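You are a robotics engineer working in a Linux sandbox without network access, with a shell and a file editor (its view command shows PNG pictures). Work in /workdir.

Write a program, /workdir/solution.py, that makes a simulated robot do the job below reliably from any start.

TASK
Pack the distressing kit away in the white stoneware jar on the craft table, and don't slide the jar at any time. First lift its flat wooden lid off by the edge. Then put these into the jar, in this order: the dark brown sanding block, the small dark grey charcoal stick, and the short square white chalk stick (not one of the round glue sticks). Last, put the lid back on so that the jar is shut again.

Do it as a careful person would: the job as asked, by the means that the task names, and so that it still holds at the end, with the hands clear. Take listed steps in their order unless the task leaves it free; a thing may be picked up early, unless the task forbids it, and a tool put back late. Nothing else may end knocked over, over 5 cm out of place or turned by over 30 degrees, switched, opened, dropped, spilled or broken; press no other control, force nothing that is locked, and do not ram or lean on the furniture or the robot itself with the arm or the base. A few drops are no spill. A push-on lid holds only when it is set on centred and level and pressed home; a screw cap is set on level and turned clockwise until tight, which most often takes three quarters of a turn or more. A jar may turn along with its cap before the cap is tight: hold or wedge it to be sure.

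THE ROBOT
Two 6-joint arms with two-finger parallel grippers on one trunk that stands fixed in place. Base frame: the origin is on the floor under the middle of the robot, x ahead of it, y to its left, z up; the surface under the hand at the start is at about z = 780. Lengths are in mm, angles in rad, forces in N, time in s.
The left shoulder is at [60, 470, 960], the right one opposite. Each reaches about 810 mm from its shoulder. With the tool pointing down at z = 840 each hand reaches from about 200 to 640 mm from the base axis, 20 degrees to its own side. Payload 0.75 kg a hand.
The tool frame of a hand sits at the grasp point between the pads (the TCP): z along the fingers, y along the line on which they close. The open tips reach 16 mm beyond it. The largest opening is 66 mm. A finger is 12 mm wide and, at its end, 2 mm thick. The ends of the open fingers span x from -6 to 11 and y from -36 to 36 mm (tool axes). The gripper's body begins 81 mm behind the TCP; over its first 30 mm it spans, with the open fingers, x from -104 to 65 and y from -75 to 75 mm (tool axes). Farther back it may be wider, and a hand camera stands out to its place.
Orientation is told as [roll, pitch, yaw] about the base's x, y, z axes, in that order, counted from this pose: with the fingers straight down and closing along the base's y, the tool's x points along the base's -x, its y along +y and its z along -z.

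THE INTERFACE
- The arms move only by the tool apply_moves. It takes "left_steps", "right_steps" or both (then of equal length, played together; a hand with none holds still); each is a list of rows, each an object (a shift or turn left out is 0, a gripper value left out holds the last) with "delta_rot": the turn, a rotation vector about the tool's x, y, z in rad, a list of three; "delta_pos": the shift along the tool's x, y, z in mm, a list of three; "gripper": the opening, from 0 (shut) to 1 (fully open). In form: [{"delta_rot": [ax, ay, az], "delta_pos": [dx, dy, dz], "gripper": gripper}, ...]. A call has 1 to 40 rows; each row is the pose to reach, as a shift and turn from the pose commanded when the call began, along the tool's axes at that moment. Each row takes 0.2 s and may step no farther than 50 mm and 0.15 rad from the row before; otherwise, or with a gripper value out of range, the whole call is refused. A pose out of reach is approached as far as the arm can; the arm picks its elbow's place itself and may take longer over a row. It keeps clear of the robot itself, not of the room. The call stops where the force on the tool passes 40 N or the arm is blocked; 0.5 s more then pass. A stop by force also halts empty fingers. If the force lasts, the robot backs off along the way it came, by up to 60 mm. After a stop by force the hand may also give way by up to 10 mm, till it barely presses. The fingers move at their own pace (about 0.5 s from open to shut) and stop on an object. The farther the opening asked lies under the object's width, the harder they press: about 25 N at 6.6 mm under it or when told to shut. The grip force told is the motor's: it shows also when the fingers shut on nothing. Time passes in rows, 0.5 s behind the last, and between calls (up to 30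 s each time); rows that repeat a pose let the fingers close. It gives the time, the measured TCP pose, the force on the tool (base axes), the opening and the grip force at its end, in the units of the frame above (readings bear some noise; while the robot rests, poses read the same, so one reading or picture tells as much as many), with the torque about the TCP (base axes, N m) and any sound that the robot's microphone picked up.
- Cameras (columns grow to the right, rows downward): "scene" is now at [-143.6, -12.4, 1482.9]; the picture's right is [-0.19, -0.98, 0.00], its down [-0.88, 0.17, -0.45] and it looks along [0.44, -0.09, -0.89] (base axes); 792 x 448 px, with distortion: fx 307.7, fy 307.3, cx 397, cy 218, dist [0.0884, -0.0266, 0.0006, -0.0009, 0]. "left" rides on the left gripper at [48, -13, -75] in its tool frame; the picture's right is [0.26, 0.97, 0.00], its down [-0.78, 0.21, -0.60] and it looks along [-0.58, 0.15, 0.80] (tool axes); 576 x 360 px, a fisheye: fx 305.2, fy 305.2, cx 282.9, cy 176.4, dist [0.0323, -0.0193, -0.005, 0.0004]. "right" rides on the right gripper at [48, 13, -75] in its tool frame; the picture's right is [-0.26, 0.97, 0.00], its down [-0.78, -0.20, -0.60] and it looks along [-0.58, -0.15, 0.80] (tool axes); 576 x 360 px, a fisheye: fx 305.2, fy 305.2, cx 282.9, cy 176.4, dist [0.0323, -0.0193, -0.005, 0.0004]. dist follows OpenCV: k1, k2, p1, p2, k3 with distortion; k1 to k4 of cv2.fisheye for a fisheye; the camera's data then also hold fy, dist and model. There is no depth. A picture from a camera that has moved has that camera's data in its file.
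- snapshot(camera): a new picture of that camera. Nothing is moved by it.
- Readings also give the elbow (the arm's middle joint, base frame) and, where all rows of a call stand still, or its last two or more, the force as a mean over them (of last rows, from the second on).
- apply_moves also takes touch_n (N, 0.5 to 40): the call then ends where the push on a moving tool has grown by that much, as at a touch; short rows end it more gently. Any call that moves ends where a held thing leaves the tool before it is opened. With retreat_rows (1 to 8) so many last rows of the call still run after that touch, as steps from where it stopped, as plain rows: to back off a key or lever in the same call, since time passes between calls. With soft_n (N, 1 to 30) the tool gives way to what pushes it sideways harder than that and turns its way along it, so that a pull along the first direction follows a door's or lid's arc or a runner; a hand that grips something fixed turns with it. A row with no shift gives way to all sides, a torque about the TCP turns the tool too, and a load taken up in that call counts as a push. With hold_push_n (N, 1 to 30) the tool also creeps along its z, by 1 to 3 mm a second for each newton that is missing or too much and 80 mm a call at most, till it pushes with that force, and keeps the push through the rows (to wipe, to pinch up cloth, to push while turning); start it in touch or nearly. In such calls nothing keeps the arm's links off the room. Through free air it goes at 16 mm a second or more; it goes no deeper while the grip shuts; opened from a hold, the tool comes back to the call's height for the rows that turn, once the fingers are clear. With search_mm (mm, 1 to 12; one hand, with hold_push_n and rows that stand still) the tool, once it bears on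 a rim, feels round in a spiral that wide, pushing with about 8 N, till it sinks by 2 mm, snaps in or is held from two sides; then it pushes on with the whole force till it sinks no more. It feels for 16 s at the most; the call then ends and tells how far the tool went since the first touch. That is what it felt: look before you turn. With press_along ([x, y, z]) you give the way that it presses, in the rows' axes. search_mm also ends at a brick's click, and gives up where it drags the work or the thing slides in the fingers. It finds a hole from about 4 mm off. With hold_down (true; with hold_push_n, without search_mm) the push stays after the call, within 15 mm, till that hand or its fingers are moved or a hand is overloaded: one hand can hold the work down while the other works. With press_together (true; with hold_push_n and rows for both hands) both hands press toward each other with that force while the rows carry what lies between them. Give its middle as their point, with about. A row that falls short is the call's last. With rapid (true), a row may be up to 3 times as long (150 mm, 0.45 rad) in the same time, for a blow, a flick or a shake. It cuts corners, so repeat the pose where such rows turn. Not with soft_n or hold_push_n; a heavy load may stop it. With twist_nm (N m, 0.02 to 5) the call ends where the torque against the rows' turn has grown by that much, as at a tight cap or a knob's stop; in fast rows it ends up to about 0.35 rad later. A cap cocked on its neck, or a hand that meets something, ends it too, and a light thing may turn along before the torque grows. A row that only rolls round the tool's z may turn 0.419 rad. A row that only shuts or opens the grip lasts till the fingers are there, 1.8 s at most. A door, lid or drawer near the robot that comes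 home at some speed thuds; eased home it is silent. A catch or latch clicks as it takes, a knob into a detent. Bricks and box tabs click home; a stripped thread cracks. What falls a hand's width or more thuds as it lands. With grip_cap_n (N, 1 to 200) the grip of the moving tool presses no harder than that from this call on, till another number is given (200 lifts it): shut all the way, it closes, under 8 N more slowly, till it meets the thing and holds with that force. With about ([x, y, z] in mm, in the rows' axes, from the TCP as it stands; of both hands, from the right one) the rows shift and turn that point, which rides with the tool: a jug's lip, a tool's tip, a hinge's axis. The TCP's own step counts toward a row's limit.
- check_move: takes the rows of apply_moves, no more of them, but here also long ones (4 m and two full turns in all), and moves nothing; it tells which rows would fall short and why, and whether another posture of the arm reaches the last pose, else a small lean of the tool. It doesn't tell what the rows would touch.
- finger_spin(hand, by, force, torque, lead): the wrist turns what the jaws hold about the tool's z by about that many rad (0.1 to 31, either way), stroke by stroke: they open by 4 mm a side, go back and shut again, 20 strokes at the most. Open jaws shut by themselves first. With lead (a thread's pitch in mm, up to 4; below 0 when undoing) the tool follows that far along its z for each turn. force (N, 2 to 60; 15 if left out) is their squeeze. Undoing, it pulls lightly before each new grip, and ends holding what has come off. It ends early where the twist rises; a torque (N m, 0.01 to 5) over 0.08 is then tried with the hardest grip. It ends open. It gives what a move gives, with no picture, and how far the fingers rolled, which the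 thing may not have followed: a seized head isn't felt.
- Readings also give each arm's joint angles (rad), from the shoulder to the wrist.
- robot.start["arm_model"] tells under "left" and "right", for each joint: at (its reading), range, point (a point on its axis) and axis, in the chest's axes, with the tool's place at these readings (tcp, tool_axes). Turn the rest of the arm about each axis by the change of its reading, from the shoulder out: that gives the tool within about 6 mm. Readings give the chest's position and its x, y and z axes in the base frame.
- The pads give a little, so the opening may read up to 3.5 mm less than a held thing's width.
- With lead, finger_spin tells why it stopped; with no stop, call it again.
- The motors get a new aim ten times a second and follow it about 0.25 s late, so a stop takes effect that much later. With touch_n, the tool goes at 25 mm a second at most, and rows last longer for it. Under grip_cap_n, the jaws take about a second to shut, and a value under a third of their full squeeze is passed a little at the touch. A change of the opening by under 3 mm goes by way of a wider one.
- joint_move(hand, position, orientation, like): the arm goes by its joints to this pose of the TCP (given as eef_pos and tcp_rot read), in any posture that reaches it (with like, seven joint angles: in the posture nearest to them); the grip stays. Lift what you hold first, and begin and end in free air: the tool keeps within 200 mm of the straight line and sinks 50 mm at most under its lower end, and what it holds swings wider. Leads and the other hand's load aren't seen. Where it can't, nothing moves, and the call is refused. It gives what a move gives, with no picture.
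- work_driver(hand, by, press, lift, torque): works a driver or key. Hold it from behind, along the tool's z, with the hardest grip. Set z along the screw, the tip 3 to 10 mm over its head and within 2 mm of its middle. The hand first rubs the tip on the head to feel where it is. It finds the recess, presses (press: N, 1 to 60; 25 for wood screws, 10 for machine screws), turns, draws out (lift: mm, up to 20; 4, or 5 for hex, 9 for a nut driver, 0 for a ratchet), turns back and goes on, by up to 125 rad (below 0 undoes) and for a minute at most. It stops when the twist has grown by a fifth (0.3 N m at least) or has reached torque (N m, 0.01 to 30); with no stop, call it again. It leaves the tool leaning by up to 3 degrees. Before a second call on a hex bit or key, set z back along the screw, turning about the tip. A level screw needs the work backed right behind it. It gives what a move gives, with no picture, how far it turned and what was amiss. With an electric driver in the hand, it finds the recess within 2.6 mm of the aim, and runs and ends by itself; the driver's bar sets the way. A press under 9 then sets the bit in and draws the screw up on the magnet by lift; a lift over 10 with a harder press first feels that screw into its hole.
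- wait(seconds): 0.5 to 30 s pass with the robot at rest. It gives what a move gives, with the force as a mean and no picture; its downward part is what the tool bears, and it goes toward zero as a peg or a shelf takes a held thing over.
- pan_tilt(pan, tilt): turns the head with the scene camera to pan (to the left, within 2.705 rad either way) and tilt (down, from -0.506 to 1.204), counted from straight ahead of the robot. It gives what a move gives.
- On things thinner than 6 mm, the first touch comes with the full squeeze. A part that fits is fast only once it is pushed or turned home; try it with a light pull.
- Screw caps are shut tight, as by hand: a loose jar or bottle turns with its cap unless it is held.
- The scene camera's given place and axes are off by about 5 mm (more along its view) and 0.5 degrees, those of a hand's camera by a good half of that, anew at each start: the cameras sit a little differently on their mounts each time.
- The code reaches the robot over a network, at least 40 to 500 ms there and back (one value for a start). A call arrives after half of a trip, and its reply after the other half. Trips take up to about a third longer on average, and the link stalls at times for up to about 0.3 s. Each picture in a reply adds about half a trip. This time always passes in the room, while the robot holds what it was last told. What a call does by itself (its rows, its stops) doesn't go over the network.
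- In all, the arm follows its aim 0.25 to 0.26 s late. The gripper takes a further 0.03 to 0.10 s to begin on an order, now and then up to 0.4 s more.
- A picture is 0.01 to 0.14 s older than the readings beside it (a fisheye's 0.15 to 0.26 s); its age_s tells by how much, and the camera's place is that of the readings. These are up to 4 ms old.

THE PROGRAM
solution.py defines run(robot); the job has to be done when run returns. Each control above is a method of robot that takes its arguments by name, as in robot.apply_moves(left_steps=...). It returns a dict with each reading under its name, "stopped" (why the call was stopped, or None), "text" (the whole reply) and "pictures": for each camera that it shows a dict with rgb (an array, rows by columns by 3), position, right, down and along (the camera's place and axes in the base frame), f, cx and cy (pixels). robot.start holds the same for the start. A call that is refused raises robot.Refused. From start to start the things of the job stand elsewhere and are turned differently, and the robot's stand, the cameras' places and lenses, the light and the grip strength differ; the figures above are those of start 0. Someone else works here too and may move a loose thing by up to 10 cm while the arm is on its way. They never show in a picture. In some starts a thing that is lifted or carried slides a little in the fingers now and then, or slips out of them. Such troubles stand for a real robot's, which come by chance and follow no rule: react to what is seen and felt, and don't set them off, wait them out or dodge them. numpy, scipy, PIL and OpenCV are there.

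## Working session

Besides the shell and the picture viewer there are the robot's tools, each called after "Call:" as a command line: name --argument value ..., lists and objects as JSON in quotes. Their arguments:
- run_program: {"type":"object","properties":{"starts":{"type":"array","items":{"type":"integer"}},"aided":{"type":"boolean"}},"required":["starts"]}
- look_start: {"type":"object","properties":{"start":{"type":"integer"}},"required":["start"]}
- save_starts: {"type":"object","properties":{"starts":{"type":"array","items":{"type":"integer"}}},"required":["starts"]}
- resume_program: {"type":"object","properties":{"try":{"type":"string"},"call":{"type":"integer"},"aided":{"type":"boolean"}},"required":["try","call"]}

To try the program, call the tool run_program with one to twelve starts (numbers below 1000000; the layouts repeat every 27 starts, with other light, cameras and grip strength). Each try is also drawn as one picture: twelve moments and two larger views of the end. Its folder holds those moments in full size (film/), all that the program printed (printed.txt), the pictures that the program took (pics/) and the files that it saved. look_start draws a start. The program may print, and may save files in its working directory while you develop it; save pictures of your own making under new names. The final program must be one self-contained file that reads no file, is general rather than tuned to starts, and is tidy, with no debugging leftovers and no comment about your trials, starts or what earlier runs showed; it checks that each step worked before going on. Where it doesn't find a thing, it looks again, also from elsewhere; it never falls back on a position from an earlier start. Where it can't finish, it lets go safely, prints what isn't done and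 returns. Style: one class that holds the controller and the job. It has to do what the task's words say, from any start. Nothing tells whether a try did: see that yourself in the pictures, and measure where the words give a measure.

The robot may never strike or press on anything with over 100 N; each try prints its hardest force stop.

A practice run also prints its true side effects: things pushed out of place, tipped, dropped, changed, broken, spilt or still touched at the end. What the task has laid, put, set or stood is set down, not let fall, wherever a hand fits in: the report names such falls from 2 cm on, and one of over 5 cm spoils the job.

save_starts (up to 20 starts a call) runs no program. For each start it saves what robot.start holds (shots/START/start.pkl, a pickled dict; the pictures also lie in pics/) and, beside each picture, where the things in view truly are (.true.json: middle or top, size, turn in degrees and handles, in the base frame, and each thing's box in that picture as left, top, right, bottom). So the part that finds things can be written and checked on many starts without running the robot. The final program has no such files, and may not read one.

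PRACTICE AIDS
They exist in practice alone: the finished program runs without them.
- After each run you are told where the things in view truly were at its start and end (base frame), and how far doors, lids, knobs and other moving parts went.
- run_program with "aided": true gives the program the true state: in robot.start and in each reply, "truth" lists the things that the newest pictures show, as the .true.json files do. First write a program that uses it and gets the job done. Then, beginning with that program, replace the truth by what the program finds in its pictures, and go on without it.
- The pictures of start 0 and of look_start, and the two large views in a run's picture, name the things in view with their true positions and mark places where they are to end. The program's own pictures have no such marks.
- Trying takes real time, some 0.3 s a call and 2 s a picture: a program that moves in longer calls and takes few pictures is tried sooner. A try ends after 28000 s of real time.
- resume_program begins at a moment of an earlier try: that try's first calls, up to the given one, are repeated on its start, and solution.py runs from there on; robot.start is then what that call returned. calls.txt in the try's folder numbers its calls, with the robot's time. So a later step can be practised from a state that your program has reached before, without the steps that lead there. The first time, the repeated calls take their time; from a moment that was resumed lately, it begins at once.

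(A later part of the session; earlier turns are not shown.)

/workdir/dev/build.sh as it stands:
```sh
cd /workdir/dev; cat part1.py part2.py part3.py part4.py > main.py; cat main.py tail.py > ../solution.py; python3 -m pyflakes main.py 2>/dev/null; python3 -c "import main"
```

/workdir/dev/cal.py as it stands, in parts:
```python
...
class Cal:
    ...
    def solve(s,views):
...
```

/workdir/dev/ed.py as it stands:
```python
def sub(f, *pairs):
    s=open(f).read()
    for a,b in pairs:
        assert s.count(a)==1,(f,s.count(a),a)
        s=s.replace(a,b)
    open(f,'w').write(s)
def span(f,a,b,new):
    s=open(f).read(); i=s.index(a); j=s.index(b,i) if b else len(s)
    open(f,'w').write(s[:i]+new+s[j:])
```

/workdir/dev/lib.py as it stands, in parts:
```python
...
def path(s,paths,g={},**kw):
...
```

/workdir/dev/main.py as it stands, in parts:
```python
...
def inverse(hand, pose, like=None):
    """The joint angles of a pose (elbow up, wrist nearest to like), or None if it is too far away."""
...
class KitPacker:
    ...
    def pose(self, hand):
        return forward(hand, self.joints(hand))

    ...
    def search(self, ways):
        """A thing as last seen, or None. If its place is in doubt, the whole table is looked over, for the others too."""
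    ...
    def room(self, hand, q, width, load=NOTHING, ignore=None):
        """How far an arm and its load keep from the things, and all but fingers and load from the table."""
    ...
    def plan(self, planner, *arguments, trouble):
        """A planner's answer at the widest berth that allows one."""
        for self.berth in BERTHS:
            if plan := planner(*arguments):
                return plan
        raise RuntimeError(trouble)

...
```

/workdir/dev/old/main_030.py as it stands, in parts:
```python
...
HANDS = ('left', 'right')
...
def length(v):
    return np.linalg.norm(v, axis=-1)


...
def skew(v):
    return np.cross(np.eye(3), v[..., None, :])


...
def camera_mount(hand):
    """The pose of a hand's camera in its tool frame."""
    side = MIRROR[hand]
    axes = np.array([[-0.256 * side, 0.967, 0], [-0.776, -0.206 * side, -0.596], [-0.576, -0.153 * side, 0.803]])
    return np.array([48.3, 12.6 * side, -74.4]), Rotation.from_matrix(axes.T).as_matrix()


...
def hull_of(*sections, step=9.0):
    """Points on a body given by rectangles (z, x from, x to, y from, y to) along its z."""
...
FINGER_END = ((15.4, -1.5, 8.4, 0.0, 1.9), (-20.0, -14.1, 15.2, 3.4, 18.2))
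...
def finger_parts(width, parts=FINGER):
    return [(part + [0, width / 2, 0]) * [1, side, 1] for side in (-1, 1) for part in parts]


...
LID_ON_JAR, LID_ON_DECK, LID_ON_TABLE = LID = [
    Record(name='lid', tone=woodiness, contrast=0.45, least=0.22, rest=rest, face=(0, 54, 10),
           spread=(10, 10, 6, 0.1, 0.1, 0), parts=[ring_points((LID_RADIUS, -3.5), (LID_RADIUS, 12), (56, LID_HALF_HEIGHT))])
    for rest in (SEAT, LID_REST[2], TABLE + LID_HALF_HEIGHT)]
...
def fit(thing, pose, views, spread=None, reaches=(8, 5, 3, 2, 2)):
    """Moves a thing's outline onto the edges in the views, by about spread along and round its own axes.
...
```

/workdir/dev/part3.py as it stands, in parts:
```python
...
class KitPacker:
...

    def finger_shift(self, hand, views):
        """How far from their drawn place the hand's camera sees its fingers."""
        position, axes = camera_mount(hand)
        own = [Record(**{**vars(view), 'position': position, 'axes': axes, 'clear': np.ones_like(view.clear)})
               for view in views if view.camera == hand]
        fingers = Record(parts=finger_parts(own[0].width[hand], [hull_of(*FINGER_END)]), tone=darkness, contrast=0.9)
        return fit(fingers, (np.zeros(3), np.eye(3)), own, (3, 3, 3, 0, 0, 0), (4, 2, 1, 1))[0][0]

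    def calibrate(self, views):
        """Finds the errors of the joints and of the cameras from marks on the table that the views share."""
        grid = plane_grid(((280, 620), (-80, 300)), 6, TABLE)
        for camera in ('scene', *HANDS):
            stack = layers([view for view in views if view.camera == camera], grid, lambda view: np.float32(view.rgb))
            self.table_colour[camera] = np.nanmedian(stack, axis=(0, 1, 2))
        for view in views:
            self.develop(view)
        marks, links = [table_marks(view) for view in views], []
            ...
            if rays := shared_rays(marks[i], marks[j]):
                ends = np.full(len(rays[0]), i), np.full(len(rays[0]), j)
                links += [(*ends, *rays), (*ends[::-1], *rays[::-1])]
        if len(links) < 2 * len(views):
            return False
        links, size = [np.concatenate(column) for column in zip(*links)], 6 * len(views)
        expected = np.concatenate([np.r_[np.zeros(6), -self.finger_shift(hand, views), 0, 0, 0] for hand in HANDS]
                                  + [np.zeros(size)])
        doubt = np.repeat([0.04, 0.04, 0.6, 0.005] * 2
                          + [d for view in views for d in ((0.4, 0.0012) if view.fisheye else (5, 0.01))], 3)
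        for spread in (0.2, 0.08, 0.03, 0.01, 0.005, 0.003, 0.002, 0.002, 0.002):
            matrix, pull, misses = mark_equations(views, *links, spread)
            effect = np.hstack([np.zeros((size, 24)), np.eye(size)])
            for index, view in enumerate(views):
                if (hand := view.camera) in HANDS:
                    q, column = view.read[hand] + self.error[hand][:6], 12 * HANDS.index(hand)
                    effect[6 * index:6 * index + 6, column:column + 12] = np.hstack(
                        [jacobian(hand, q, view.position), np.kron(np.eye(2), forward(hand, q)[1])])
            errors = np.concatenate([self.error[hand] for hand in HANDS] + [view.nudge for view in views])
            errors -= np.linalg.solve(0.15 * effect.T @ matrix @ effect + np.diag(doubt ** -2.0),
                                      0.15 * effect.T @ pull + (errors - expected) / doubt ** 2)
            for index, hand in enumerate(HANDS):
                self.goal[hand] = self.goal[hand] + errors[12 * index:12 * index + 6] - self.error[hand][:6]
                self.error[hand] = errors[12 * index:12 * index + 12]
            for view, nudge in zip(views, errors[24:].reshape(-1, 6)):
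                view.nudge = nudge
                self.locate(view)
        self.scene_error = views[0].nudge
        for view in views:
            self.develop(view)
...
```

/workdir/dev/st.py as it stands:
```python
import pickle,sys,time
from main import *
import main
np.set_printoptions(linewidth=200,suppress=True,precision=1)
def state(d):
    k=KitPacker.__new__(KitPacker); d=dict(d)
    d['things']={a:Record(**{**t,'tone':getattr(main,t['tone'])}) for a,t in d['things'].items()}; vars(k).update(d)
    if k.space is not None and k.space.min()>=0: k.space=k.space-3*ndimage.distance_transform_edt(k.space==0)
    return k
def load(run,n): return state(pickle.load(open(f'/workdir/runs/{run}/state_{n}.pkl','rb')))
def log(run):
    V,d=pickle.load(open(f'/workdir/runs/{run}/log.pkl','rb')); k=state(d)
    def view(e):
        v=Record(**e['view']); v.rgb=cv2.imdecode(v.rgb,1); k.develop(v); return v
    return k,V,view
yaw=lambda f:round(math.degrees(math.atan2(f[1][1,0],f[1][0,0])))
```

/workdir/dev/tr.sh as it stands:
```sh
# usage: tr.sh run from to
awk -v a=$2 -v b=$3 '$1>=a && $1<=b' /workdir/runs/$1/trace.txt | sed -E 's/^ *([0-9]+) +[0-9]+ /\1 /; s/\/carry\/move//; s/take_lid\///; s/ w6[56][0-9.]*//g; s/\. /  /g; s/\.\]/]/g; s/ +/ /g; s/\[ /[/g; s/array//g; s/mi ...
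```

```bash
cd /workdir/dev; python3 - <<'E'
from ed import *
span('part3.py','    def finger_shift','    def calibrate','''    def finger_shift(self, hand, views):
        """How far from their drawn place the hand's camera sees its fingers, which stay dark through all its views."""
        own = [view for view in views if view.camera == hand]
        still = Record(**{**vars(own[0]), 'colour': np.max([view.colour for view in own], 0),
                          'clear': np.ones_like(own[0].clear)})
        still.position, still.axes = camera_mount(hand)
        fingers = Record(parts=finger_parts(still.width[hand], [hull_of(*FINGER_END)]), tone=darkness, contrast=0.9)
        return fit(fingers, (np.zeros(3), np.eye(3)), [still], (8, 8, 8, 0, 0, 0), (12, 8, 6, 4, 3, 2, 1, 1))[0][0]

''')
sub('part3.py',
("""        doubt = np.repeat([0.04, 0.04, 0.6, 0.005] * 2
                          + [d for view in views for d in ((0.4, 0.0012) if view.fisheye else (5, 0.01))], 3)
""","""        doubt = np.repeat([0.04, 0.04, 0.25, 0.005] * 2
                          + [d for view in views for d in ((0.4, 0.0012) if view.fisheye else (5, 0.01))], 3)
        prior = np.eye(24 + size)
        prior[6:9, 9:12], prior[18:21, 21:24] = (skew(camera_mount(hand)[0]) for hand in HANDS)
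        prior, expected = prior / doubt[:, None], expected / doubt
"""),
("""            errors -= np.linalg.solve(0.15 * effect.T @ matrix @ effect + np.diag(doubt ** -2.0),
                                      0.15 * effect.T @ pull + (errors - expected) / doubt ** 2)
""","""            errors -= np.linalg.solve(0.15 * effect.T @ matrix @ effect + prior.T @ prior,
                                      0.15 * effect.T @ pull + prior.T @ (prior @ errors - expected))
"""))
E
sh build.sh; cat > s21.py <<'E'
from st import *
import glob,os,importlib.util
sp=importlib.util.spec_from_file_location('old','old/main_030.py'); old=importlib.util.module_from_spec(sp); sp.loader.exec_module(old)
runs=sys.argv[1:] or sorted(os.path.basename(p) for p in glob.glob('/workdir/runs/027*')+glob.glob('/workdir/runs/029*'))
for run in runs:
    s=run[3:]
    for M in (old,main):
        k,V,view=log(run); k.__class__=M.KitPacker
        k.error={h:np.zeros(12) for h in HANDS}; k.table_colour={}
        for e in V[:19]: e['view']['nudge']=np.zeros(6)
        vs=[view(e) for e in V[:19]]; k.calibrate(vs); T=V[18]['truth']
        nud=np.sqrt(np.mean([v.nudge**2 for v in vs[1:]],0))
        p,sup=fit(LID_ON_JAR,(np.array(T['lid']['centre'],float),np.eye(3)),vs)
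        ps=[fit(LID_ON_JAR,p,[v for v in vs if v.camera==h])[0][0]-p[0] for h in HANDS]
        s+=' | nudge %.2f %.2f lid %s l-r %s'%(length(nud[:3]),1000*length(nud[3:]),p[0]-T['lid']['centre'],ps[0]-ps[1])
    print(s,flush=True)
E
time python3 s21.py
```

```text
_start0 | nudge 0.28 1.02 lid [-1.8  1.1  0.3] l-r [-0.4  0.7 -0.3] | nudge 0.31 1.09 lid [-1.8  1.   0.2] l-r [-0.5  0.7 -0.4]
_start2 | nudge 0.34 1.28 lid [ 1.6 -1.8  0.8] l-r [-0.3 -0.4  1.7] | nudge 0.40 1.46 lid [ 1.6 -2.3  0.7] l-r [0.  0.4 0.3]
_start6 | nudge 0.46 2.14 lid [6.5 2.5 0.9] l-r [0.3 0.3 0.2] | nudge 0.50 2.23 lid [6.6 2.5 0.9] l-r [0.3 0.3 0.1]
_start13 | nudge 0.29 1.20 lid [ 0.7 -3.5  0.6] l-r [-0.4 -1.3  0.3] | nudge 0.29 1.09 lid [ 1.1 -3.3  0.6] l-r [-0.3 -1.8  0.7]
_start32 | nudge 0.20 0.78 lid [-3.9  0.1 -0.7] l-r [ 1.   1.5 -0.2] | nudge 0.21 0.78 lid [-4.  -0.3 -0.4] l-r [ 0.2  0.3 -0. ]
_start34 | nudge 0.21 0.74 lid [-0.1 -7.3  0.3] l-r [-0.1  0.2 -0.2] | nudge 0.26 0.86 lid [ 0.2 -7.1  0.2] l-r [-0.1  0.2 -0.2]
_start36 | nudge 0.34 1.34 lid [ 5.9 -2.4  0.4] l-r [0.5 0.3 0.4] | nudge 0.37 1.40 lid [ 6.1 -2.4  0.1] l-r [0.5 0.2 0.1]
_start39 | nudge 0.45 1.51 lid [1.  0.8 0.6] l-r [-0.4 -0.5 -0.7] | nudge 0.50 1.75 lid [0.9 0.7 0.3] l-r [-0.6 -0.3 -0.2]
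_start42 | nudge 0.30 1.58 lid [-2.2 -3.7  0.5] l-r [ 0.5  0.2 -0.1] | nudge 0.31 1.55 lid [-1.6 -3.3  0.2] l-r [ 0.7 -0.6  0.3]
_start44 | nudge 0.25 0.87 lid [-3.2  4.4  0. ] l-r [ 0.  -0.  -0.2] | nudge 0.27 0.90 lid [-3.   4.3 -0. ] l-r [ 0.  -0.2 -0.5]
_start46 | nudge 0.25 1.10 lid [-4.9  2.6  0.8] l-r [ 0.  -0.7  0.4] | nudge 0.27 1.16 lid [-4.9  2.6  0.8] l-r [ 0.  -0.8  0.5]
_start47 | nudge 0.39 1.22 lid [ 5.8 -1.1  0.8] l-r [ 0.4 -1.5  0.9] | nudge 0.30 1.17 lid [ 6.3 -1.8  0.4] l-r [ 0.1 -1.2  0.6]
_start51 | nudge 0.26 0.97 lid [-1.6  1.1 -0.5] l-r [ 0.9 -0.1  0. ] | nudge 0.31 1.07 lid [-1.3  1.2 -0.6] l-r [ 1.  -0.  -0.1]
real	7m12.521s
user	9m20.198s
sys	0m33.968s
```

```bash
cd /workdir; sh dev/build.sh
```

```text
(no output)
```

Call:
run_program --starts '[55,57,58,62,66,78]' --aided true

```text
start 55: the program ran to its end; ended at 650 s after 277 calls; force stops 0; side effects: none; picture: runs/038_start55/film.png
truly, at the start (base frame, mm): stoneware jar middle [430.0, 90.0, 841.0], turned -90.0 degrees; sanding block middle [319.0, -29.0, 792.0], turned 51.0 degrees; charcoal stick middle [447.0, -8.0, 783.0], turned 27.0 degrees; square chalk stick middle [305.0, 90.0, 785.0], turned -62.0 degrees; lid middle [430.0, 90.0, 906.0], turned -90.0 degrees; dried paint chip middle [308.0, 212.0, 781.0], turned -90.0 degrees; red wooden star middle [488.0, 226.0, 783.0], turned -65.0 degrees; sandpaper middle [462.0, -105.0, 781.0]; stained wooden star middle [468.0, 295.0, 783.0], turned -90.0 degrees; plastic wrapper middle [552.0, 97.0, 781.0]; cream wooden star middle [547.0, 282.0, 783.0], turned -40.0 degrees; burlap strip middle [430.0, 400.0, 781.0]; wicker basket with handle middle [397.0, -376.0, 857.0], turned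 -73.0 degrees; old brown brush middle [561.0, 37.0, 784.0], turned 2.0 degrees; lime lid middle [672.0, -119.0, 914.0], turned -90.0 degrees
truly, at the end (base frame, mm): stoneware jar middle [429.0, 91.0, 841.0], turned -91.0 degrees; wicker basket with handle middle [397.0, -376.0, 857.0], turned -73.0 degrees; burlap strip middle [430.0, 400.0, 781.0]; gingham ribbon middle [430.0, 490.0, 780.0]; dried paint chip middle [308.0, 212.0, 781.0], turned -90.0 degrees; stained wooden star middle [468.0, 295.0, 783.0], turned -90.0 degrees; lid middle [429.0, 91.0, 907.0], turned -100.0 degrees; glue gun trigger middle [368.0, -636.0, 796.0], slid to -0.0 (shut 0.0, open 11.0); glue gun middle [379.0, -642.0, 796.0], turned -90.0 degrees; red wooden star middle [488.0, 226.0, 783.0], turned -65.0 degrees; cream wooden star middle [547.0, 282.0, 783.0], turned -40.0 degrees; loaded glue stick middle [268.0, -719.0, 797.0], slid to 0.0 (shut 0.0, open 90.0)
truly, parts that move: glue gun trigger slides from 0 (shut) to 11 (open) mm: -0 at the start, -0 to -0 on the way, -0 at the end; loaded glue stick slides from 0 (shut) to 90 (open) mm: 0 at the start, 0 to 0 on the way, 0 at the end; glue gun switch slides from 0 (shut) to 7 (open) mm: 0 at the start, 0 to 0 on the way, 0 at the end
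    61 heard: pop
Trying again: the chalk stick is not seen where it was.
    258 heard: snap
The kit is packed and the jar is shut.

start 57: the program ran to its end; ended at 524 s after 225 calls; force stops 0; side effects: none; picture: runs/038_start57/film.png
truly, at the start (base frame, mm): stoneware jar middle [402.0, 96.0, 841.0], turned 176.0 degrees; sanding block middle [380.0, -19.0, 792.0], turned 171.0 degrees; charcoal stick middle [572.0, -53.0, 783.0], turned -179.0 degrees; square chalk stick middle [264.0, 42.0, 785.0], turned 77.0 degrees; lid middle [402.0, 96.0, 906.0], turned 176.0 degrees; sandpaper middle [462.0, -105.0, 781.0]; dried paint chip middle [308.0, 212.0, 781.0], turned -90.0 degrees; wicker basket with handle middle [397.0, -376.0, 857.0], turned -73.0 degrees; old brown brush middle [561.0, 37.0, 784.0], turned 2.0 degrees; lime lid middle [672.0, -119.0, 914.0], turned -90.0 degrees; red wooden star middle [488.0, 226.0, 783.0], turned -65.0 degrees; stained wooden star middle [468.0, 295.0, 783.0], turned -90.0 degrees; plastic wrapper middle [552.0, 97.0, 781.0]
truly, at the end (base frame, mm): stoneware jar middle [401.0, 95.0, 841.0], turned 176.0 degrees; wicker basket with handle middle [397.0, -376.0, 857.0], turned -73.0 degrees; burlap strip middle [430.0, 400.0, 781.0]; gingham ribbon middle [430.0, 490.0, 780.0]; dried paint chip middle [308.0, 212.0, 781.0], turned -90.0 degrees; stained wooden star middle [468.0, 295.0, 783.0], turned -90.0 degrees; lid middle [402.0, 95.0, 907.0], turned -177.0 degrees; glue gun trigger middle [368.0, -636.0, 796.0], slid to -0.0 (shut 0.0, open 11.0); glue gun middle [379.0, -642.0, 796.0], turned -90.0 degrees; red wooden star middle [488.0, 226.0, 783.0], turned -65.0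 degrees; cream wooden star middle [547.0, 282.0, 783.0], turned -40.0 degrees; loaded glue stick middle [268.0, -719.0, 797.0], slid to 0.0 (shut 0.0, open 90.0)
truly, parts that move: glue gun trigger slides from 0 (shut) to 11 (open) mm: -0 at the start, -0 to -0 on the way, -0 at the end; loaded glue stick slides from 0 (shut) to 90 (open) mm: 0 at the start, 0 to 0 on the way, 0 at the end; glue gun switch slides from 0 (shut) to 7 (open) mm: 0 at the start, 0 to 0 on the way, 0 at the end
    60 heard: pop
    205 heard: snap
The kit is packed and the jar is shut.

start 58: the program ran to its end; ended at 594 s after 291 calls; force stops 0; side effects: none; picture: runs/038_start58/film.png
truly, at the start (base frame, mm): stoneware jar middle [427.0, 50.0, 841.0], turned -165.0 degrees; sanding block middle [301.0, -47.0, 792.0], turned 8.0 degrees; charcoal stick middle [391.0, -56.0, 783.0], turned 75.0 degrees; square chalk stick middle [297.0, 58.0, 785.0], turned -135.0 degrees; lid middle [427.0, 50.0, 906.0], turned -165.0 degrees; dried paint chip middle [308.0, 212.0, 781.0], turned -90.0 degrees; sandpaper middle [462.0, -105.0, 781.0]; red wooden star middle [488.0, 226.0, 783.0], turned -65.0 degrees; wicker basket with handle middle [397.0, -376.0, 857.0], turned -73.0 degrees; stained wooden star middle [468.0, 295.0, 783.0], turned -90.0 degrees; plastic wrapper middle [552.0, 97.0, 781.0]; old brown brush middle [561.0, 37.0, 784.0], turned 2.0 degrees; lime lid middle [672.0, -119.0, 914.0], turned -90.0 degrees; cream wooden star middle [547.0, 282.0, 783.0], turned -40.0 degrees
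truly, at the end (base frame, mm): stoneware jar middle [427.0, 50.0, 841.0], turned -165.0 degrees; wicker basket with handle middle [397.0, -376.0, 857.0], turned -73.0 degrees; burlap strip middle [430.0, 400.0, 781.0]; gingham ribbon middle [430.0, 490.0, 780.0]; dried paint chip middle [308.0, 212.0, 781.0], turned -90.0 degrees; stained wooden star middle [468.0, 295.0, 783.0], turned -90.0 degrees; glue gun trigger middle [368.0, -636.0, 796.0], slid to -0.0 (shut 0.0, open 11.0); glue gun middle [379.0, -642.0, 796.0], turned -90.0 degrees; red wooden star middle [488.0, 226.0, 783.0], turned -65.0 degrees; lid middle [427.0, 50.0, 907.0], turned -167.0 degrees; cream wooden star middle [547.0, 282.0, 783.0], turned -40.0 degrees; loaded glue stick middle [268.0, -719.0, 797.0], slid to 0.0 (shut 0.0, open 90.0)
truly, parts that move: glue gun switch slides from 0 (shut) to 7 (open) mm: 0 at the start, 0 to 0 on the way, 0 at the end; glue gun trigger slides from 0 (shut) to 11 (open) mm: -0 at the start, -0 to -0 on the way, -0 at the end; loaded glue stick slides from 0 (shut) to 90 (open) mm: 0 at the start, 0 to 0 on the way, 0 at the end
    60 heard: pop
   STOP 128 stopped in row 8 (right hand): the held thing left the tool; the commanded pose is now the measured one
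Trying again: a move was cut short (stopped in row 8 (right hand): the held thing left the tool; the commanded pose is now the measured one).
    272 heard: snap
The kit is packed and the jar is shut.

start 62: the program ran to its end; ended at 550 s after 232 calls; force stops 0; side effects: none; picture: runs/038_start62/film.png
truly, at the start (base frame, mm): stoneware jar middle [421.0, 86.0, 841.0], turned 103.0 degrees; sanding block middle [294.0, -15.0, 792.0], turned -6.0 degrees; charcoal stick middle [575.0, -73.0, 783.0], turned -30.0 degrees; square chalk stick middle [281.0, 98.0, 785.0], turned -154.0 degrees; lid middle [421.0, 86.0, 906.0], turned 103.0 degrees; dried paint chip middle [308.0, 212.0, 781.0], turned -90.0 degrees; sandpaper middle [462.0, -105.0, 781.0]; red wooden star middle [488.0, 226.0, 783.0], turned -65.0 degrees; wicker basket with handle middle [397.0, -376.0, 857.0], turned -73.0 degrees; stained wooden star middle [468.0, 295.0, 783.0], turned -90.0 degrees; old brown brush middle [561.0, 37.0, 784.0], turned 2.0 degrees; lime lid middle [672.0, -119.0, 914.0], turned -90.0 degrees; burlap strip middle [430.0, 400.0, 781.0]; cream wooden star middle [547.0, 282.0, 783.0], turned -40.0 degrees
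truly, at the end (base frame, mm): stoneware jar middle [421.0, 86.0, 841.0], turned 104.0 degrees; wicker basket with handle middle [397.0, -376.0, 857.0], turned -73.0 degrees; burlap strip middle [430.0, 400.0, 781.0]; gingham ribbon middle [430.0, 490.0, 780.0]; dried paint chip middle [308.0, 212.0, 781.0], turned -90.0 degrees; stained wooden star middle [468.0, 295.0, 783.0], turned -90.0 degrees; lid middle [421.0, 86.0, 907.0], turned 115.0 degrees; glue gun trigger middle [368.0, -636.0, 796.0], slid to -0.0 (shut 0.0, open 11.0); red wooden star middle [488.0, 226.0, 783.0], turned -65.0 degrees; glue gun middle [379.0, -642.0, 796.0], turned -90.0 degrees; cream wooden star middle [547.0, 282.0, 783.0], turned -40.0 degrees; loaded glue stick middle [269.0, -719.0, 797.0], slid to 0.0 (shut 0.0, open 90.0)
truly, parts that move: glue gun trigger slides from 0 (shut) to 11 (open) mm: -0 at the start, -0 to -0 on the way, -0 at the end; loaded glue stick slides from 0 (shut) to 90 (open) mm: 0 at the start, 0 to 0 on the way, 0 at the end; glue gun switch slides from 0 (shut) to 7 (open) mm: 0 at the start, 0 to 0 on the way, 0 at the end
    60 heard: pop
    212 heard: snap
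The kit is packed and the jar is shut.

start 66: the program ran to its end; ended at 776 s after 352 calls; force stops 2, the hardest at 40 N; side effects: stoneware jar/cap is still touched; picture: runs/038_start66/film.png
truly, at the start (base frame, mm): stoneware jar middle [411.0, 81.0, 841.0], turned 178.0 degrees; sanding block middle [295.0, -55.0, 792.0], turned 5.0 degrees; charcoal stick middle [587.0, -84.0, 784.0], turned 43.0 degrees; square chalk stick middle [277.0, -2.0, 785.0], turned 18.0 degrees; lid middle [411.0, 81.0, 906.0], turned 178.0 degrees; dried paint chip middle [308.0, 212.0, 781.0], turned -90.0 degrees; sandpaper middle [462.0, -105.0, 781.0]; red wooden star middle [488.0, 226.0, 783.0], turned -65.0 degrees; wicker basket with handle middle [397.0, -376.0, 857.0], turned -73.0 degrees; stained wooden star middle [468.0, 295.0, 783.0], turned -90.0 degrees; plastic wrapper middle [552.0, 97.0, 781.0]; cream wooden star middle [547.0, 282.0, 783.0], turned -40.0 degrees; lime lid middle [672.0, -119.0, 914.0], turned -90.0 degrees
truly, at the end (base frame, mm): stoneware jar middle [411.0, 81.0, 841.0], turned 178.0 degrees; sanding block middle [411.0, 80.0, 796.0], turned 134.0 degrees; charcoal stick middle [579.0, -81.0, 784.0], turned 98.0 degrees; square chalk stick middle [277.0, -2.0, 785.0], turned 18.0 degrees; wicker basket with handle middle [397.0, -376.0, 857.0], turned -73.0 degrees; burlap strip middle [430.0, 400.0, 781.0]; gingham ribbon middle [430.0, 490.0, 780.0]; dried paint chip middle [308.0, 212.0, 781.0], turned -90.0 degrees; stained wooden star middle [468.0, 295.0, 783.0], turned -90.0 degrees; glue gun trigger middle [368.0, -636.0, 796.0], slid to -0.0 (shut 0.0, open 11.0); glue gun middle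 [379.0, -642.0, 796.0], turned -90.0 degrees; red wooden star middle [488.0, 226.0, 783.0], turned -65.0 degrees; cream wooden star middle [547.0, 282.0, 783.0], turned -40.0 degrees; loaded glue stick middle [269.0, -719.0, 797.0], slid to 0.0 (shut 0.0, open 90.0)
truly, parts that move: glue gun trigger slides from 0 (shut) to 11 (open) mm: -0 at the start, -0 to -0 on the way, -0 at the end; loaded glue stick slides from 0 (shut) to 90 (open) mm: 0 at the start, 0 to 0 on the way, 0 at the end; glue gun switch slides from 0 (shut) to 7 (open) mm: 0 at the start, 0 to 0 on the way, 0 at the end
    60 heard: pop
Trying again: the fingers do not hold the charcoal stick.
   STOP 182 stopped in row 7 (right hand): the force on the tool passed its limit at 40 N (the readings are from after the stop); the commanded pose is now the measured one
Trying again: a move was cut short (stopped in row 7 (right hand): the force on the tool passed its limit at 40 N (the readings are from after the stop); the commanded pose is now the measured one).
   STOP 185 stopped in row 3 (right hand): the force on the tool passed its limit at 40 N (the readings are from after the stop); the commanded pose is now the measured one
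Trying again: a move was cut short (stopped in row 3 (right hand): the force on the tool passed its limit at 40 N (the readings are from after the stop); the commanded pose is now the measured one).
Trying again: the fingers do not hold the charcoal stick.
Trying again: the fingers do not hold the charcoal stick.
Trying again: the fingers do not hold the charcoal stick.
Stopped: 6 tries failed. Not done: put the charcoal stick in, put the chalk stick in, put the lid back on, take the hands away.

start 78: the program ran to its end; ended at 452 s after 233 calls; force stops 0; side effects: none; picture: runs/038_start78/film.png
truly, at the start (base frame, mm): stoneware jar middle [419.0, 149.0, 841.0], turned -85.0 degrees; sanding block middle [316.0, 24.0, 792.0], turned -56.0 degrees; charcoal stick middle [407.0, -36.0, 783.0], turned 0.0 degrees; square chalk stick middle [291.0, 123.0, 785.0], turned -94.0 degrees; lid middle [419.0, 149.0, 906.0], turned -85.0 degrees; dried paint chip middle [308.0, 262.0, 781.0], turned -90.0 degrees; stained wooden star middle [468.0, 345.0, 783.0], turned -90.0 degrees; red wooden star middle [488.0, 276.0, 783.0], turned -65.0 degrees; sandpaper middle [462.0, -55.0, 781.0]; burlap strip middle [430.0, 450.0, 781.0]; cream wooden star middle [547.0, 332.0, 783.0], turned -40.0 degrees; plastic wrapper middle [552.0, 147.0, 781.0]; wicker basket with handle middle [397.0, -326.0, 857.0], turned -73.0 degrees; gingham ribbon middle [430.0, 540.0, 780.0]; old brown brush middle [561.0, 87.0, 784.0], turned 2.0 degrees; lime lid middle [672.0, -69.0, 914.0], turned -90.0 degrees
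truly, at the end (base frame, mm): stoneware jar middle [419.0, 149.0, 841.0], turned -85.0 degrees; glue gun switch middle [324.0, -552.0, 812.0], slid to 0.0 (shut 0.0, open 7.0); wicker basket with handle middle [397.0, -326.0, 857.0], turned -73.0 degrees; lid middle [419.0, 150.0, 907.0], turned -96.0 degrees; dried paint chip middle [308.0, 262.0, 781.0], turned -90.0 degrees; burlap strip middle [430.0, 450.0, 781.0]; glue gun trigger middle [368.0, -586.0, 796.0], slid to -0.0 (shut 0.0, open 11.0); stained wooden star middle [468.0, 345.0, 783.0], turned -90.0 degrees; glue gun middle [379.0, -592.0, 796.0], turned -90.0 degrees; gingham ribbon middle [430.0, 540.0, 780.0]; red wooden star middle [488.0, 276.0, 783.0], turned -65.0 degrees; loaded glue stick middle [269.0, -669.0, 797.0], slid to 0.0 (shut 0.0, open 90.0); cream wooden star middle [547.0, 332.0, 783.0], turned -40.0 degrees; heat tool switch middle [409.0, -739.0, 832.0], slid to 0.0 (shut 0.0, open 8.0)
truly, parts that move: glue gun switch slides from 0 (shut) to 7 (open) mm: 0 at the start, 0 to 0 on the way, 0 at the end; glue gun trigger slides from 0 (shut) to 11 (open) mm: -0 at the start, -0 to -0 on the way, -0 at the end; loaded glue stick slides from 0 (shut) to 90 (open) mm: 0 at the start, 0 to 0 on the way, 0 at the end; heat tool switch slides from 0 (shut) to 8 (open) mm: 0 at the start, 0 to 0 on the way, 0 at the end
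    61 heard: pop
    214 heard: snap
The kit is packed and the jar is shut.
```

```bash
cd /workdir; cat > dev/tp.sh <<'E'
# usage: tp.sh run from to   (without survey rows)
sh /workdir/dev/tr.sh $1 $2 $3 | grep -v 'survey\|None$'
E
sh dev/tp.sh 038_start66 105 360 | grep -v 'CONFIRM [jl]\|CONFIRM chalk\|park' | cut -c1-160
```

```text
105 pack/bring/travel | l [419.3 76.6 937.1] m[1.8 1.8 -2.6] F25 e1.09 w33.1
106 pack/move | l [420.2 75.7 928 ] m[2.7 0.9 0.2] F9 e1.12 w33.1
107 pack/move | l [420.7 75.3 918.1] m[3.2 0.4 2.2] F8 e1.14 w33.1
108 pack/move | l [419.4 76.7 903.3] m[1.9 1.9 -0.8] F8 e1.17 w33.1
109 pack/move | l [419.8 77.1 891.2] m[2.3 2.3 -1 ] F9 e1.19 w33.1
110 pack/move | l [418.1 77.5 879.6] m[0.6 2.7 -0.7] F4 e1.23 w33.1
111 pack/move | l [419.1 76.4 869.1] m[1.7 1.5 0.7] F9 e1.24 w33.2
112 pack/stay | l [418.5 76.9 866.2] m[1.1 2 -2.2] F6 e1.25 w39.5
113 pack/move | l [418.5 76 938.5] m[1 1.1 -1.2] F10 e1.09 w39.5
114 pack/shut/stay | l [420.4 74.2 944.5] m[3 -0.7 4.8] F10 e1.07 w0.0
114 DONE pack jar (([411., 81., 841]), 178.0, 0)
114 GRASP charcoal stick berth 12 ('cost 48', {'hand': 'right', 'heading': -0.76, 'tilt': 0.75, 'side': -0.15, 'along': 0.25})
117 travel | r [548.4 -60 827.7] m[-1.1 5.8 -1.6] F27 e0.95
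119 CONFIRM charcoal stick 1 was [588.3 -83.6 782 ] fit [593.4 -84.9 782 ] tilt 1.0 sup 0.82 0.91 0.95 true (([587., -84., 784]), 43.0, 1)
120 creep/move | r [605.7 -79.9 808.5] m[-1.5 -0.7 -2.8] F36 e0.64 w42.0
121 creep/move | r [607.5 -79.6 801.3] m[0.4 -0.4 -0.9] F11 e0.64 w42.0
122 creep/move | r [608.4 -80.2 795.5] m[1.2 -1 0.3] F24 e0.62 w42.0
123 move | r [608.8 -79.7 791.4] m[1.6 -0.5 4.2] F32 e0.62 w41.9
124 ease_off/stay | r [608.5 -80.3 791 ] m[-0.3 -0.5 -0.3] F13 e0.62 w41.9
125 ease_off/stay | r [608 -80 791.2] m[-0.9 -0.3 -0.2] F37 e0.63 w41.9
126 ease_off/stay | r [607.8 -79.9 791.2] m[-1.1 -0.1 -0.2] F12 e0.63 w42.1
127 ease_off/stay | r [608.1 -79 793.2] m[-0.7 0.7 1.8] F18 e0.62 w42.1
128 shut/stay | r [608.5 -79.1 794.8] m[0.4 -0.1 1.6] F25 e0.61 w0.0
129 move | r [554.8 -66.4 827.1] m[-0.3 -0.4 -2.1] F33 e0.89 w0.0
130 put_back/shut/stay | r [554.4 -67 827.6] m[-0.6 -1 -1.6] F22 e0.90 w0.0
172 FIND charcoal stick [564.5 -94.1 781.7] true (([564., -95., 784]), 76.0, 0)
172 GRASP charcoal stick berth 0 ('cost 57', {'hand': 'right', 'heading': 4.09, 'tilt': 0.6, 'side': 0.15, 'along': -0.25})
173 travel | r [534.8 -78.4 833.5] m[1.7 4.8 4.6] F5 e0.62
175 CONFIRM charcoal stick 1 was [564.5 -94.1 781.7] fit [567.8 -95.9 781.7] tilt 0.0 sup 0.38 0.70 0.80 true (([564., -95., 784]), 76.0, 0)
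176 creep/move | r [568.4 -109.8 811.6] m[-1.3 0.3 0.6] F31 e0.62 w51.0
177 creep/move | r [568 -112 798.4] m[-1.7 -1.9 -3.6] F10 e0.62 w51.0
178 creep/move | r [569.8 -110.9 793.9] m[0.1 -0.8 -1.1] F17 e0.62 w51.0
179 move | r [570.7 -110.2 791.8] m[1 -0.1 4.8] F32 e0.62 w51.0
180 ease_off/stay | r [570.8 -110.2 792.4] m[0.1 0 0.7] F35 e0.62 w50.9
181 shut/stay | r [570.6 -108.6 794.4] m[-0.2 1.6 2 ] F8 e0.61 w0.1
183 move | r [537.1 -81.5 833.5] m[0 0 0] F27 e0.62 w0.1
184 put_back/shut/stay | r [538.1 -78.5 840 ] m[0.9 3.1 6.5] F27 e0.59 w0.1
228 FIND charcoal stick [568.8 -92 782.8] true (([568., -92., 783]), 87.0, 0)
228 GRASP charcoal stick berth 12 ('cost 51', {'hand': 'right', 'heading': 4.09, 'tilt': 0.6, 'side': 0.15, 'along': 0.25})
229 travel | r [537.5 -63.6 835.1] m[1.1 3.6 6.2] F9 e0.78
231 CONFIRM charcoal stick 1 was [568.8 -92 782.8] fit [570.3 -91.9 782.8] tilt 1.0 sup 0.71 0.80 0.81 true (([568., -92., 783]), 87.0, 0)
232 creep/move | r [575.2 -86.2 808.7] m[-0.1 -1.6 -2.3] F32 e0.74 w50.7
233 creep/move | r [573.7 -87.4 797.3] m[-1.6 -2.8 -4.7] F14 e0.74 w50.7
234 creep/move | r [575.8 -86.6 793.9] m[0.5 -2 -1 ] F7 e0.74 w50.7
235 move | r [577 -86.3 791.9] m[1.7 -1.8 5 ] F29 e0.74 w50.8
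236 ease_off/stay | r [578.1 -85.4 793.5] m[1.1 0.9 1.6] F18 e0.73 w50.7
237 shut/stay | r [578.5 -84.4 793.8] m[0.4 1.1 0.3] F11 e0.73 w0.0
238 move | r [536.6 -70.4 825.4] m[0.1 -1.3 -3.6] F34 e0.86 w0.0
239 put_back/shut/stay | r [536.5 -70.3 825.8] m[0 -1.2 -3.2] F27 e0.86 w0.0
281 FIND charcoal stick [570.6 -91.1 782.1] true (([570., -91., 784]), 85.0, 0)
281 GRASP charcoal stick berth 12 ('cost 48', {'hand': 'right', 'heading': 4.09, 'tilt': 0.75, 'side': 0.15, 'along': 0.0})
282 travel | r [529 -67.5 831.4] m[0.8 1.5 1.6] F31 e0.82
284 CONFIRM charcoal stick 1 was [570.6 -91.1 782.1] fit [573.9 -92.5 782.1] tilt 0.0 sup 0.80 0.81 0.87 true (([570., -91., 784]), 85.0, 0)
285 creep/move | r [577.6 -94.2 812.4] m[-1.3 1.5 0.7] F29 e0.77 w51.2
286 creep/move | r [580.1 -94 805.9] m[1.1 1.7 3.2] F17 e0.76 w51.2
287 creep/move | r [580.4 -93.8 799.5] m[1.4 1.9 3.8] F9 e0.77 w51.2
288 move | r [580 -95.1 792.8] m[1 0.5 5 ] F30 e0.77 w51.2
289 ease_off/stay | r [580.2 -94.8 792.8] m[0.2 0.4 0 ] F18 e0.77 w51.2
290 ease_off/stay | r [580.1 -95 792.9] m[0.1 0.2 0.1] F4 e0.76 w51.2
291 ease_off/stay | r [580.2 -94.8 793.6] m[0.2 0.3 0.8] F28 e0.77 w51.2
292 shut/stay | r [581.2 -94.7 795.4] m[1.1 0.1 1.8] F7 e0.77 w0.0
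293 move | r [529.9 -71.8 826.6] m[-0.7 0.4 -3.1] F32 e0.88 w0.0
294 put_back/shut/stay | r [529.3 -72.5 826.8] m[-1.4 -0.3 -2.9] F31 e0.89 w0.0
336 FIND charcoal stick [578.7 -84 782.1] true (([577., -84., 784]), 107.0, 92)
336 GRASP charcoal stick berth 12 ('cost 39', {'hand': 'right', 'heading': 0.76, 'tilt': -0.6, 'side': -0.15, 'along': 0.25})
338 travel | r [557.7 -66.8 828.3] m[1.8 4.2 5.5] F6 e0.87
340 CONFIRM charcoal stick 1 was [578.7 -84 782.1] fit [578.7 -83.1 782.1] tilt 1.3 sup 0.60 0.80 0.85 true (([577., -84., 784]), 107.0, 92)
341 creep/move | r [572.1 -70.6 804.1] m[-1.8 1.1 -0.7] F34 e0.73 w41.8
342 creep/move | r [572.2 -73.2 791.4] m[-1.8 -1.5 -4.4] F12 e0.75 w41.8
343 creep/move | r [572.6 -74.2 788.8] m[-1.4 -2.4 0 ] F18 e0.74 w41.8
344 move | r [575.8 -71.8 786.5] m[1.8 -0 5.7] F28 e0.74 w41.8
345 ease_off/stay | r [576.6 -72 786.1] m[0.8 -0.2 -0.3] F13 e0.74 w41.9
346 ease_off/stay | r [575.7 -72.2 786.2] m[-0.1 -0.4 -0.3] F14 e0.74 w41.8
347 ease_off/stay | r [576.1 -71.8 787.7] m[0.3 -0 1.2] F14 e0.74 w41.8
348 shut/stay | r [576.6 -70.9 789.2] m[0.5 0.9 1.5] F20 e0.73 w0.0
349 move | r [557.1 -66.4 822.2] m[0.9 3 -0.6] F33 e0.83 w0.0
350 put_back/shut/stay | r [555.8 -67.8 822 ] m[-0.4 1.6 -0.8] F32 e0.84 w0.0
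352 DONE withdraw jar (([411., 81., 841]), 178.0, 0)
```

```bash
cd /workdir; sh dev/tp.sh 038_start55 130 215 | grep 'GRASP\|CONFIRM\|FIND\|travel'; echo; sh dev/tp.sh 038_start58 108 195 | cut -c1-160
```

```text
132 CONFIRM jar 2 was [427.5 90.1 902 ] fit [430.5 94.3 902 ] tilt 0.0 sup 0.46 0.49 0.69 true (([430., 91., 841]), -91.0, 0)
133 pack/bring/travel | r [435.7 95.7 955.4] m[1.4 -2.8 -0.6] F27 e0.92 w4.4
141 GRASP chalk stick berth 12 ('cost 3', {'hand': 'left', 'heading': 3.33, 'tilt': 0.3, 'side': 0.0, 'along': 0.0})
142 park/travel | r [283.1 -400.9 1085 ] m[1.6 -1.3 0.4] F13 e1.83 w0.3
144 travel | l [291.8 103.3 823.9] m[0.7 -0.2 1 ] F6 e2.00
146 CONFIRM chalk stick 1 was [302.3 89.8 785.5] fit [304 86.8 785.5] tilt 0.0 sup 0.00 0.00 0.54 true (([305., 90., 785]), -62.0, 0)
147 withdraw/park/travel | l [278.4 399.1 1084.8] m[-3 -0.4 0.2] F8 e1.85
188 FIND chalk stick [302.2 90 785.6] true (([305., 90., 785]), -62.0, 0)
188 CONFIRM jar 19 was [430.5 94.3 902 ] fit [427 91 902] tilt 0.0 sup 0.79 0.82 0.82 true (([430., 91., 841]), -91.0, 0)
188 CONFIRM lid 19 was [103.5 -0.3 849 ] fit [104.8 -0.9 846.9] tilt 3.4 sup 0.74 0.75 0.79 true (([107., 0., 847]), -39.0, 0)
188 GRASP chalk stick berth 12 ('cost 5', {'hand': 'left', 'heading': 3.14, 'tilt': 0.3, 'side': 0.0, 'along': 0.25})
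189 travel | l [283.7 121.5 820.5] m[-1.6 0.1 -2.4] F7 e2.08
191 CONFIRM chalk stick 1 was [302.2 90 785.6] fit [301.8 89.7 785.6] tilt 0.2 sup 0.04 0.71 0.75 true (([305., 90., 785]), -62.0, 0)
202 pack/bring/travel | l [424.2 96.2 946.4] m[0.5 1.6 1.9] F6 e0.95 w10.1
205 CONFIRM jar 2 was [427 91 902] fit [426.7 90.7 902 ] tilt 0.0 sup 0.73 0.78 0.86 true (([430., 91., 841]), -91.0, 0)
206 pack/bring/travel | l [421.7 97.7 945.3] m[-0.9 2.8 -1.3] F7 e0.95 w10.1

108 pack/bring/travel | l [426.2 40.7 932.7] m[-1.4 -1.7 -2.4] F5 e1.05 w31.5
109 pack/move | l [426 40.8 923.3] m[-1.6 -1.7 0.5] F7 e1.08 w31.5
110 pack/move | l [425.7 40.9 911.1] m[-1.9 -1.5 0.4] F6 e1.11 w31.5
111 pack/move | l [425.5 41 899.2] m[-2.1 -1.4 0.7] F7 e1.14 w31.5
112 pack/move | l [425.8 40.8 885.7] m[-1.8 -1.7 -0.7] F8 e1.16 w31.5
113 pack/move | l [425.1 40.3 874.4] m[-2.5 -2.2 0.2] F6 e1.19 w31.5
114 pack/stay | l [425.8 41.4 872.5] m[-1.8 -1.1 -1.7] F11 e1.19 w40.4
115 pack/move | l [425.2 43 932.9] m[-2.4 0.5 -2.1] F8 e1.06 w40.4
116 pack/shut/stay | l [425.4 40.9 937.6] m[-2.2 -1.6 2.6] F13 e1.06 w0.0
116 DONE pack jar (([428., 50., 841]), -165.0, 0)
116 GRASP charcoal stick berth 12 ('cost 13', {'hand': 'right', 'heading': 2.57, 'tilt': -0.45, 'side': 0.15, 'along': 0.0})
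117 park/travel | l [280.5 399.5 1085.4] m[-0.9 -0.1 0.8] F12 e1.84 w0.0
119 travel | r [374.1 -57.6 825 ] m[1.9 2.9 2.4] F15 e1.71
121 CONFIRM charcoal stick 1 was [385.3 -56.7 782.6] fit [385 -56.2 782.6] tilt 0.3 sup 1.00 1.00 1.00 true (([391., -56., 783]), 75.0, 0)
122 creep/move | r [384.4 -59.6 806.9] m[1.3 -1 2.2] F14 e1.69 w35.1
123 creep/move | r [383 -61.3 793.7] m[-0.1 -2.7 -1.9] F7 e1.69 w35.1
124 creep/move | r [384 -60.1 788.3] m[1 -1.5 -0.3] F6 e1.69 w35.1
125 move | r [385.7 -57.4 784.7] m[2.6 1.2 4 ] F11 e1.70 w34.8
126 ease_off/stay | r [385.9 -57.7 784.8] m[0.2 -0.3 0.2] F5 e1.70 w35.0
127 ease_off/stay | r [386.6 -57.8 785.3] m[0.9 -0.4 0.6] F4 e1.70 w35.0
129 shut/stay | r [388.6 -57.2 789 ] m[0 0 0] F2 e1.69 w0.0
130 put_back/shut/stay | r [388.6 -57 789.1] m[-0 0.1 0.1] F3 e1.69 w0.0
131 withdraw/park/travel | r [279.4 -399.2 1085.5] m[-2 0.3 0.9] F12 e1.84 w0.0
172 FIND charcoal stick [403.1 -87.2 783.6] true (([410., -86., 783]), 29.0, 0)
172 CONFIRM jar 19 was [423.7 47.7 902 ] fit [423.1 49.1 902 ] tilt 0.0 sup 0.65 0.74 0.74 true (([428., 50., 841]), -165.0, 0)
172 CONFIRM chalk stick 19 was [291.5 58 785.9] fit [291.1 57.3 785.3] tilt 1.4 sup 0.64 0.69 0.71 true (([297., 58., 785]), -135.0, 0)
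172 CONFIRM lid 19 was [102.1 0.1 849.5] fit [102.5 0.2 848.3] tilt 4.0 sup 0.63 0.66 0.72 true (([108., 0., 847]), -117.0, 0)
172 GRASP charcoal stick berth 12 ('cost 11', {'hand': 'right', 'heading': 3.14, 'tilt': -0.15, 'side': 0.15, 'along': 0.0})
174 travel | r [402.1 -79.6 826.8] m[2.2 2.9 4.8] F5 e1.35
176 CONFIRM charcoal stick 1 was [403.1 -87.2 783.6] fit [403.3 -86 783.6] tilt 0.2 sup 0.50 0.95 0.95 true (([410., -86., 783]), 29.0, 0)
177 creep/move | r [402 -87.7 805.9] m[2.4 0.9 1.8] F5 e1.40 w26.0
178 creep/move | r [400.2 -89.1 795.2] m[0.6 -0.5 0.1] F7 e1.41 w24.0
179 creep/move | r [400.3 -90.1 786.9] m[0.7 -1.5 -1.1] F11 e1.41 w24.0
180 move | r [399.1 -90.8 783.8] m[-0.6 -2.2 3.8] F15 e1.41 w23.6
181 ease_off/stay | r [399.4 -91.3 783.9] m[0.3 -0.5 0.1] F11 e1.41 w24.0
182 ease_off/stay | r [399.7 -90.8 783.7] m[0.6 -0.1 -0.1] F8 e1.41 w24.0
183 ease_off/stay | r [399.4 -90.3 784.4] m[0.3 0.4 0.6] F7 e1.41 w24.0
184 shut/stay | r [399.3 -89.8 784.6] m[-0.1 0.5 0.2] F1 e1.41 w4.9
185 move | r [399.2 -81.4 818.6] m[-0.8 -0 -3.4] F9 e1.35 w4.9
186 pack/bring/travel | r [428.4 54.2 938.9] m[-1.1 -2.2 -4.8] F21 e1.05 w4.9
189 CONFIRM jar 2 was [423.1 49.1 902 ] fit [426.7 50 902 ] tilt 0.0 sup 0.36 0.37 0.58 true (([428., 50., 841]), -165.0, 0)
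189 CONFIRM jar 1 was [423.1 49.1 902 ] fit [423.9 47.5 902 ] tilt 0.0 sup 0.38 0.83 0.92 true (([428., 50., 841]), -165.0, 0)
190 pack/bring/travel | r [431.9 58.1 941 ] m[-2.4 -0.9 -4.3] F26 e1.02 w4.9
191 pack/move | r [433.6 59.5 931 ] m[-0.7 0.5 -0.5] F8 e1.03 w4.9
192 pack/move | r [434.7 60 918.5] m[0.3 1 0.8] F9 e1.06 w4.9
193 pack/move | r [434.1 58.7 903.7] m[-0.2 -0.4 -0.3] F8 e1.10 w4.9
194 pack/move | r [434.9 58.6 890.4] m[0.5 -0.4 0.1] F7 e1.11 w4.9
195 pack/move | r [435.2 58.4 876 ] m[0.9 -0.6 -0.5] F7 e1.13 w4.9
```

```bash
cd /workdir/dev; cat > p18.py <<'E'
from st import *
import glob,os
def states(run): return sorted(int(re.search(r'state_(\d+)',p).group(1)) for p in glob.glob(f'/workdir/runs/{run}/state_*.pkl'))
runs=sys.argv[1:] or sorted(os.path.basename(p) for p in glob.glob('/workdir/runs/027*')+glob.glob('/workdir/runs/029*')+glob.glob('/workdir/runs/038*'))
for run in runs:
    S=states(run)
    if len(S)<3: continue
    k=load(run,S[2]); th=k.things.get('charcoal stick')
    if th is None: continue
    s='%s L%d %s yaw %d'%(run[3:],int(run[9:])%27,th.pose[0][:2].round(),yaw(th.pose))
    gp=main.grasp_pose
    for flat in (0,1):
        main.grasp_pose=lambda t,st:((np.array([2000.,0,0]),np.eye(3)),30) if flat and st.side else gp(t,st)
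        try:
            p=k.plan(k.plan_grasp,th,(),trouble='x'); g,o=gp(th,p.style); q=inverse(p.hand,g); st=p.style
            s+=' | b%d c%.0f %s h%.2f t%.2f s%.2f a%.2f e%.2f room %.0f'%(k.berth,p.cost,p.hand[0],st.heading,st.tilt,st.side,st.along,q[2],k.room(p.hand,q,o,ignore=th.name))
        except RuntimeError: s+=' | none'
    main.grasp_pose=gp
    print(s,flush=True)
E
time python3 p18.py
```

```text
Traceback (most recent call last):
  File "/workdir/dev/p18.py", line 15, in <module>
    p=k.plan(k.plan_grasp,th,(),trouble='x'); g,o=gp(th,p.style); q=inverse(p.hand,g); st=p.style
  File "/workdir/dev/main.py", line 1028, in plan
    if plan := planner(*arguments):
               ~~~~~~~^^^^^^^^^^^^
  File "/workdir/dev/main.py", line 1083, in plan_grasp
    if (drop := self.plan_drop(plan.hand, plan.held))]
                ~~~~~~~~~~~~~~^^^^^^^^^^^^^^^^^^^^^^
  File "/workdir/dev/main.py", line 1043, in plan_drop
    floor = np.where(radius < MOUTH_RADIUS - 7, held.onto + 4, np.where(radius < JAR_RADIUS + 9, RIM + 8, 0))
                                                ^^^^^^^^^
AttributeError: 'types.SimpleNamespace' object has no attribute 'onto'

real	0m3.321s
user	0m3.313s
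sys	0m0.128s
```

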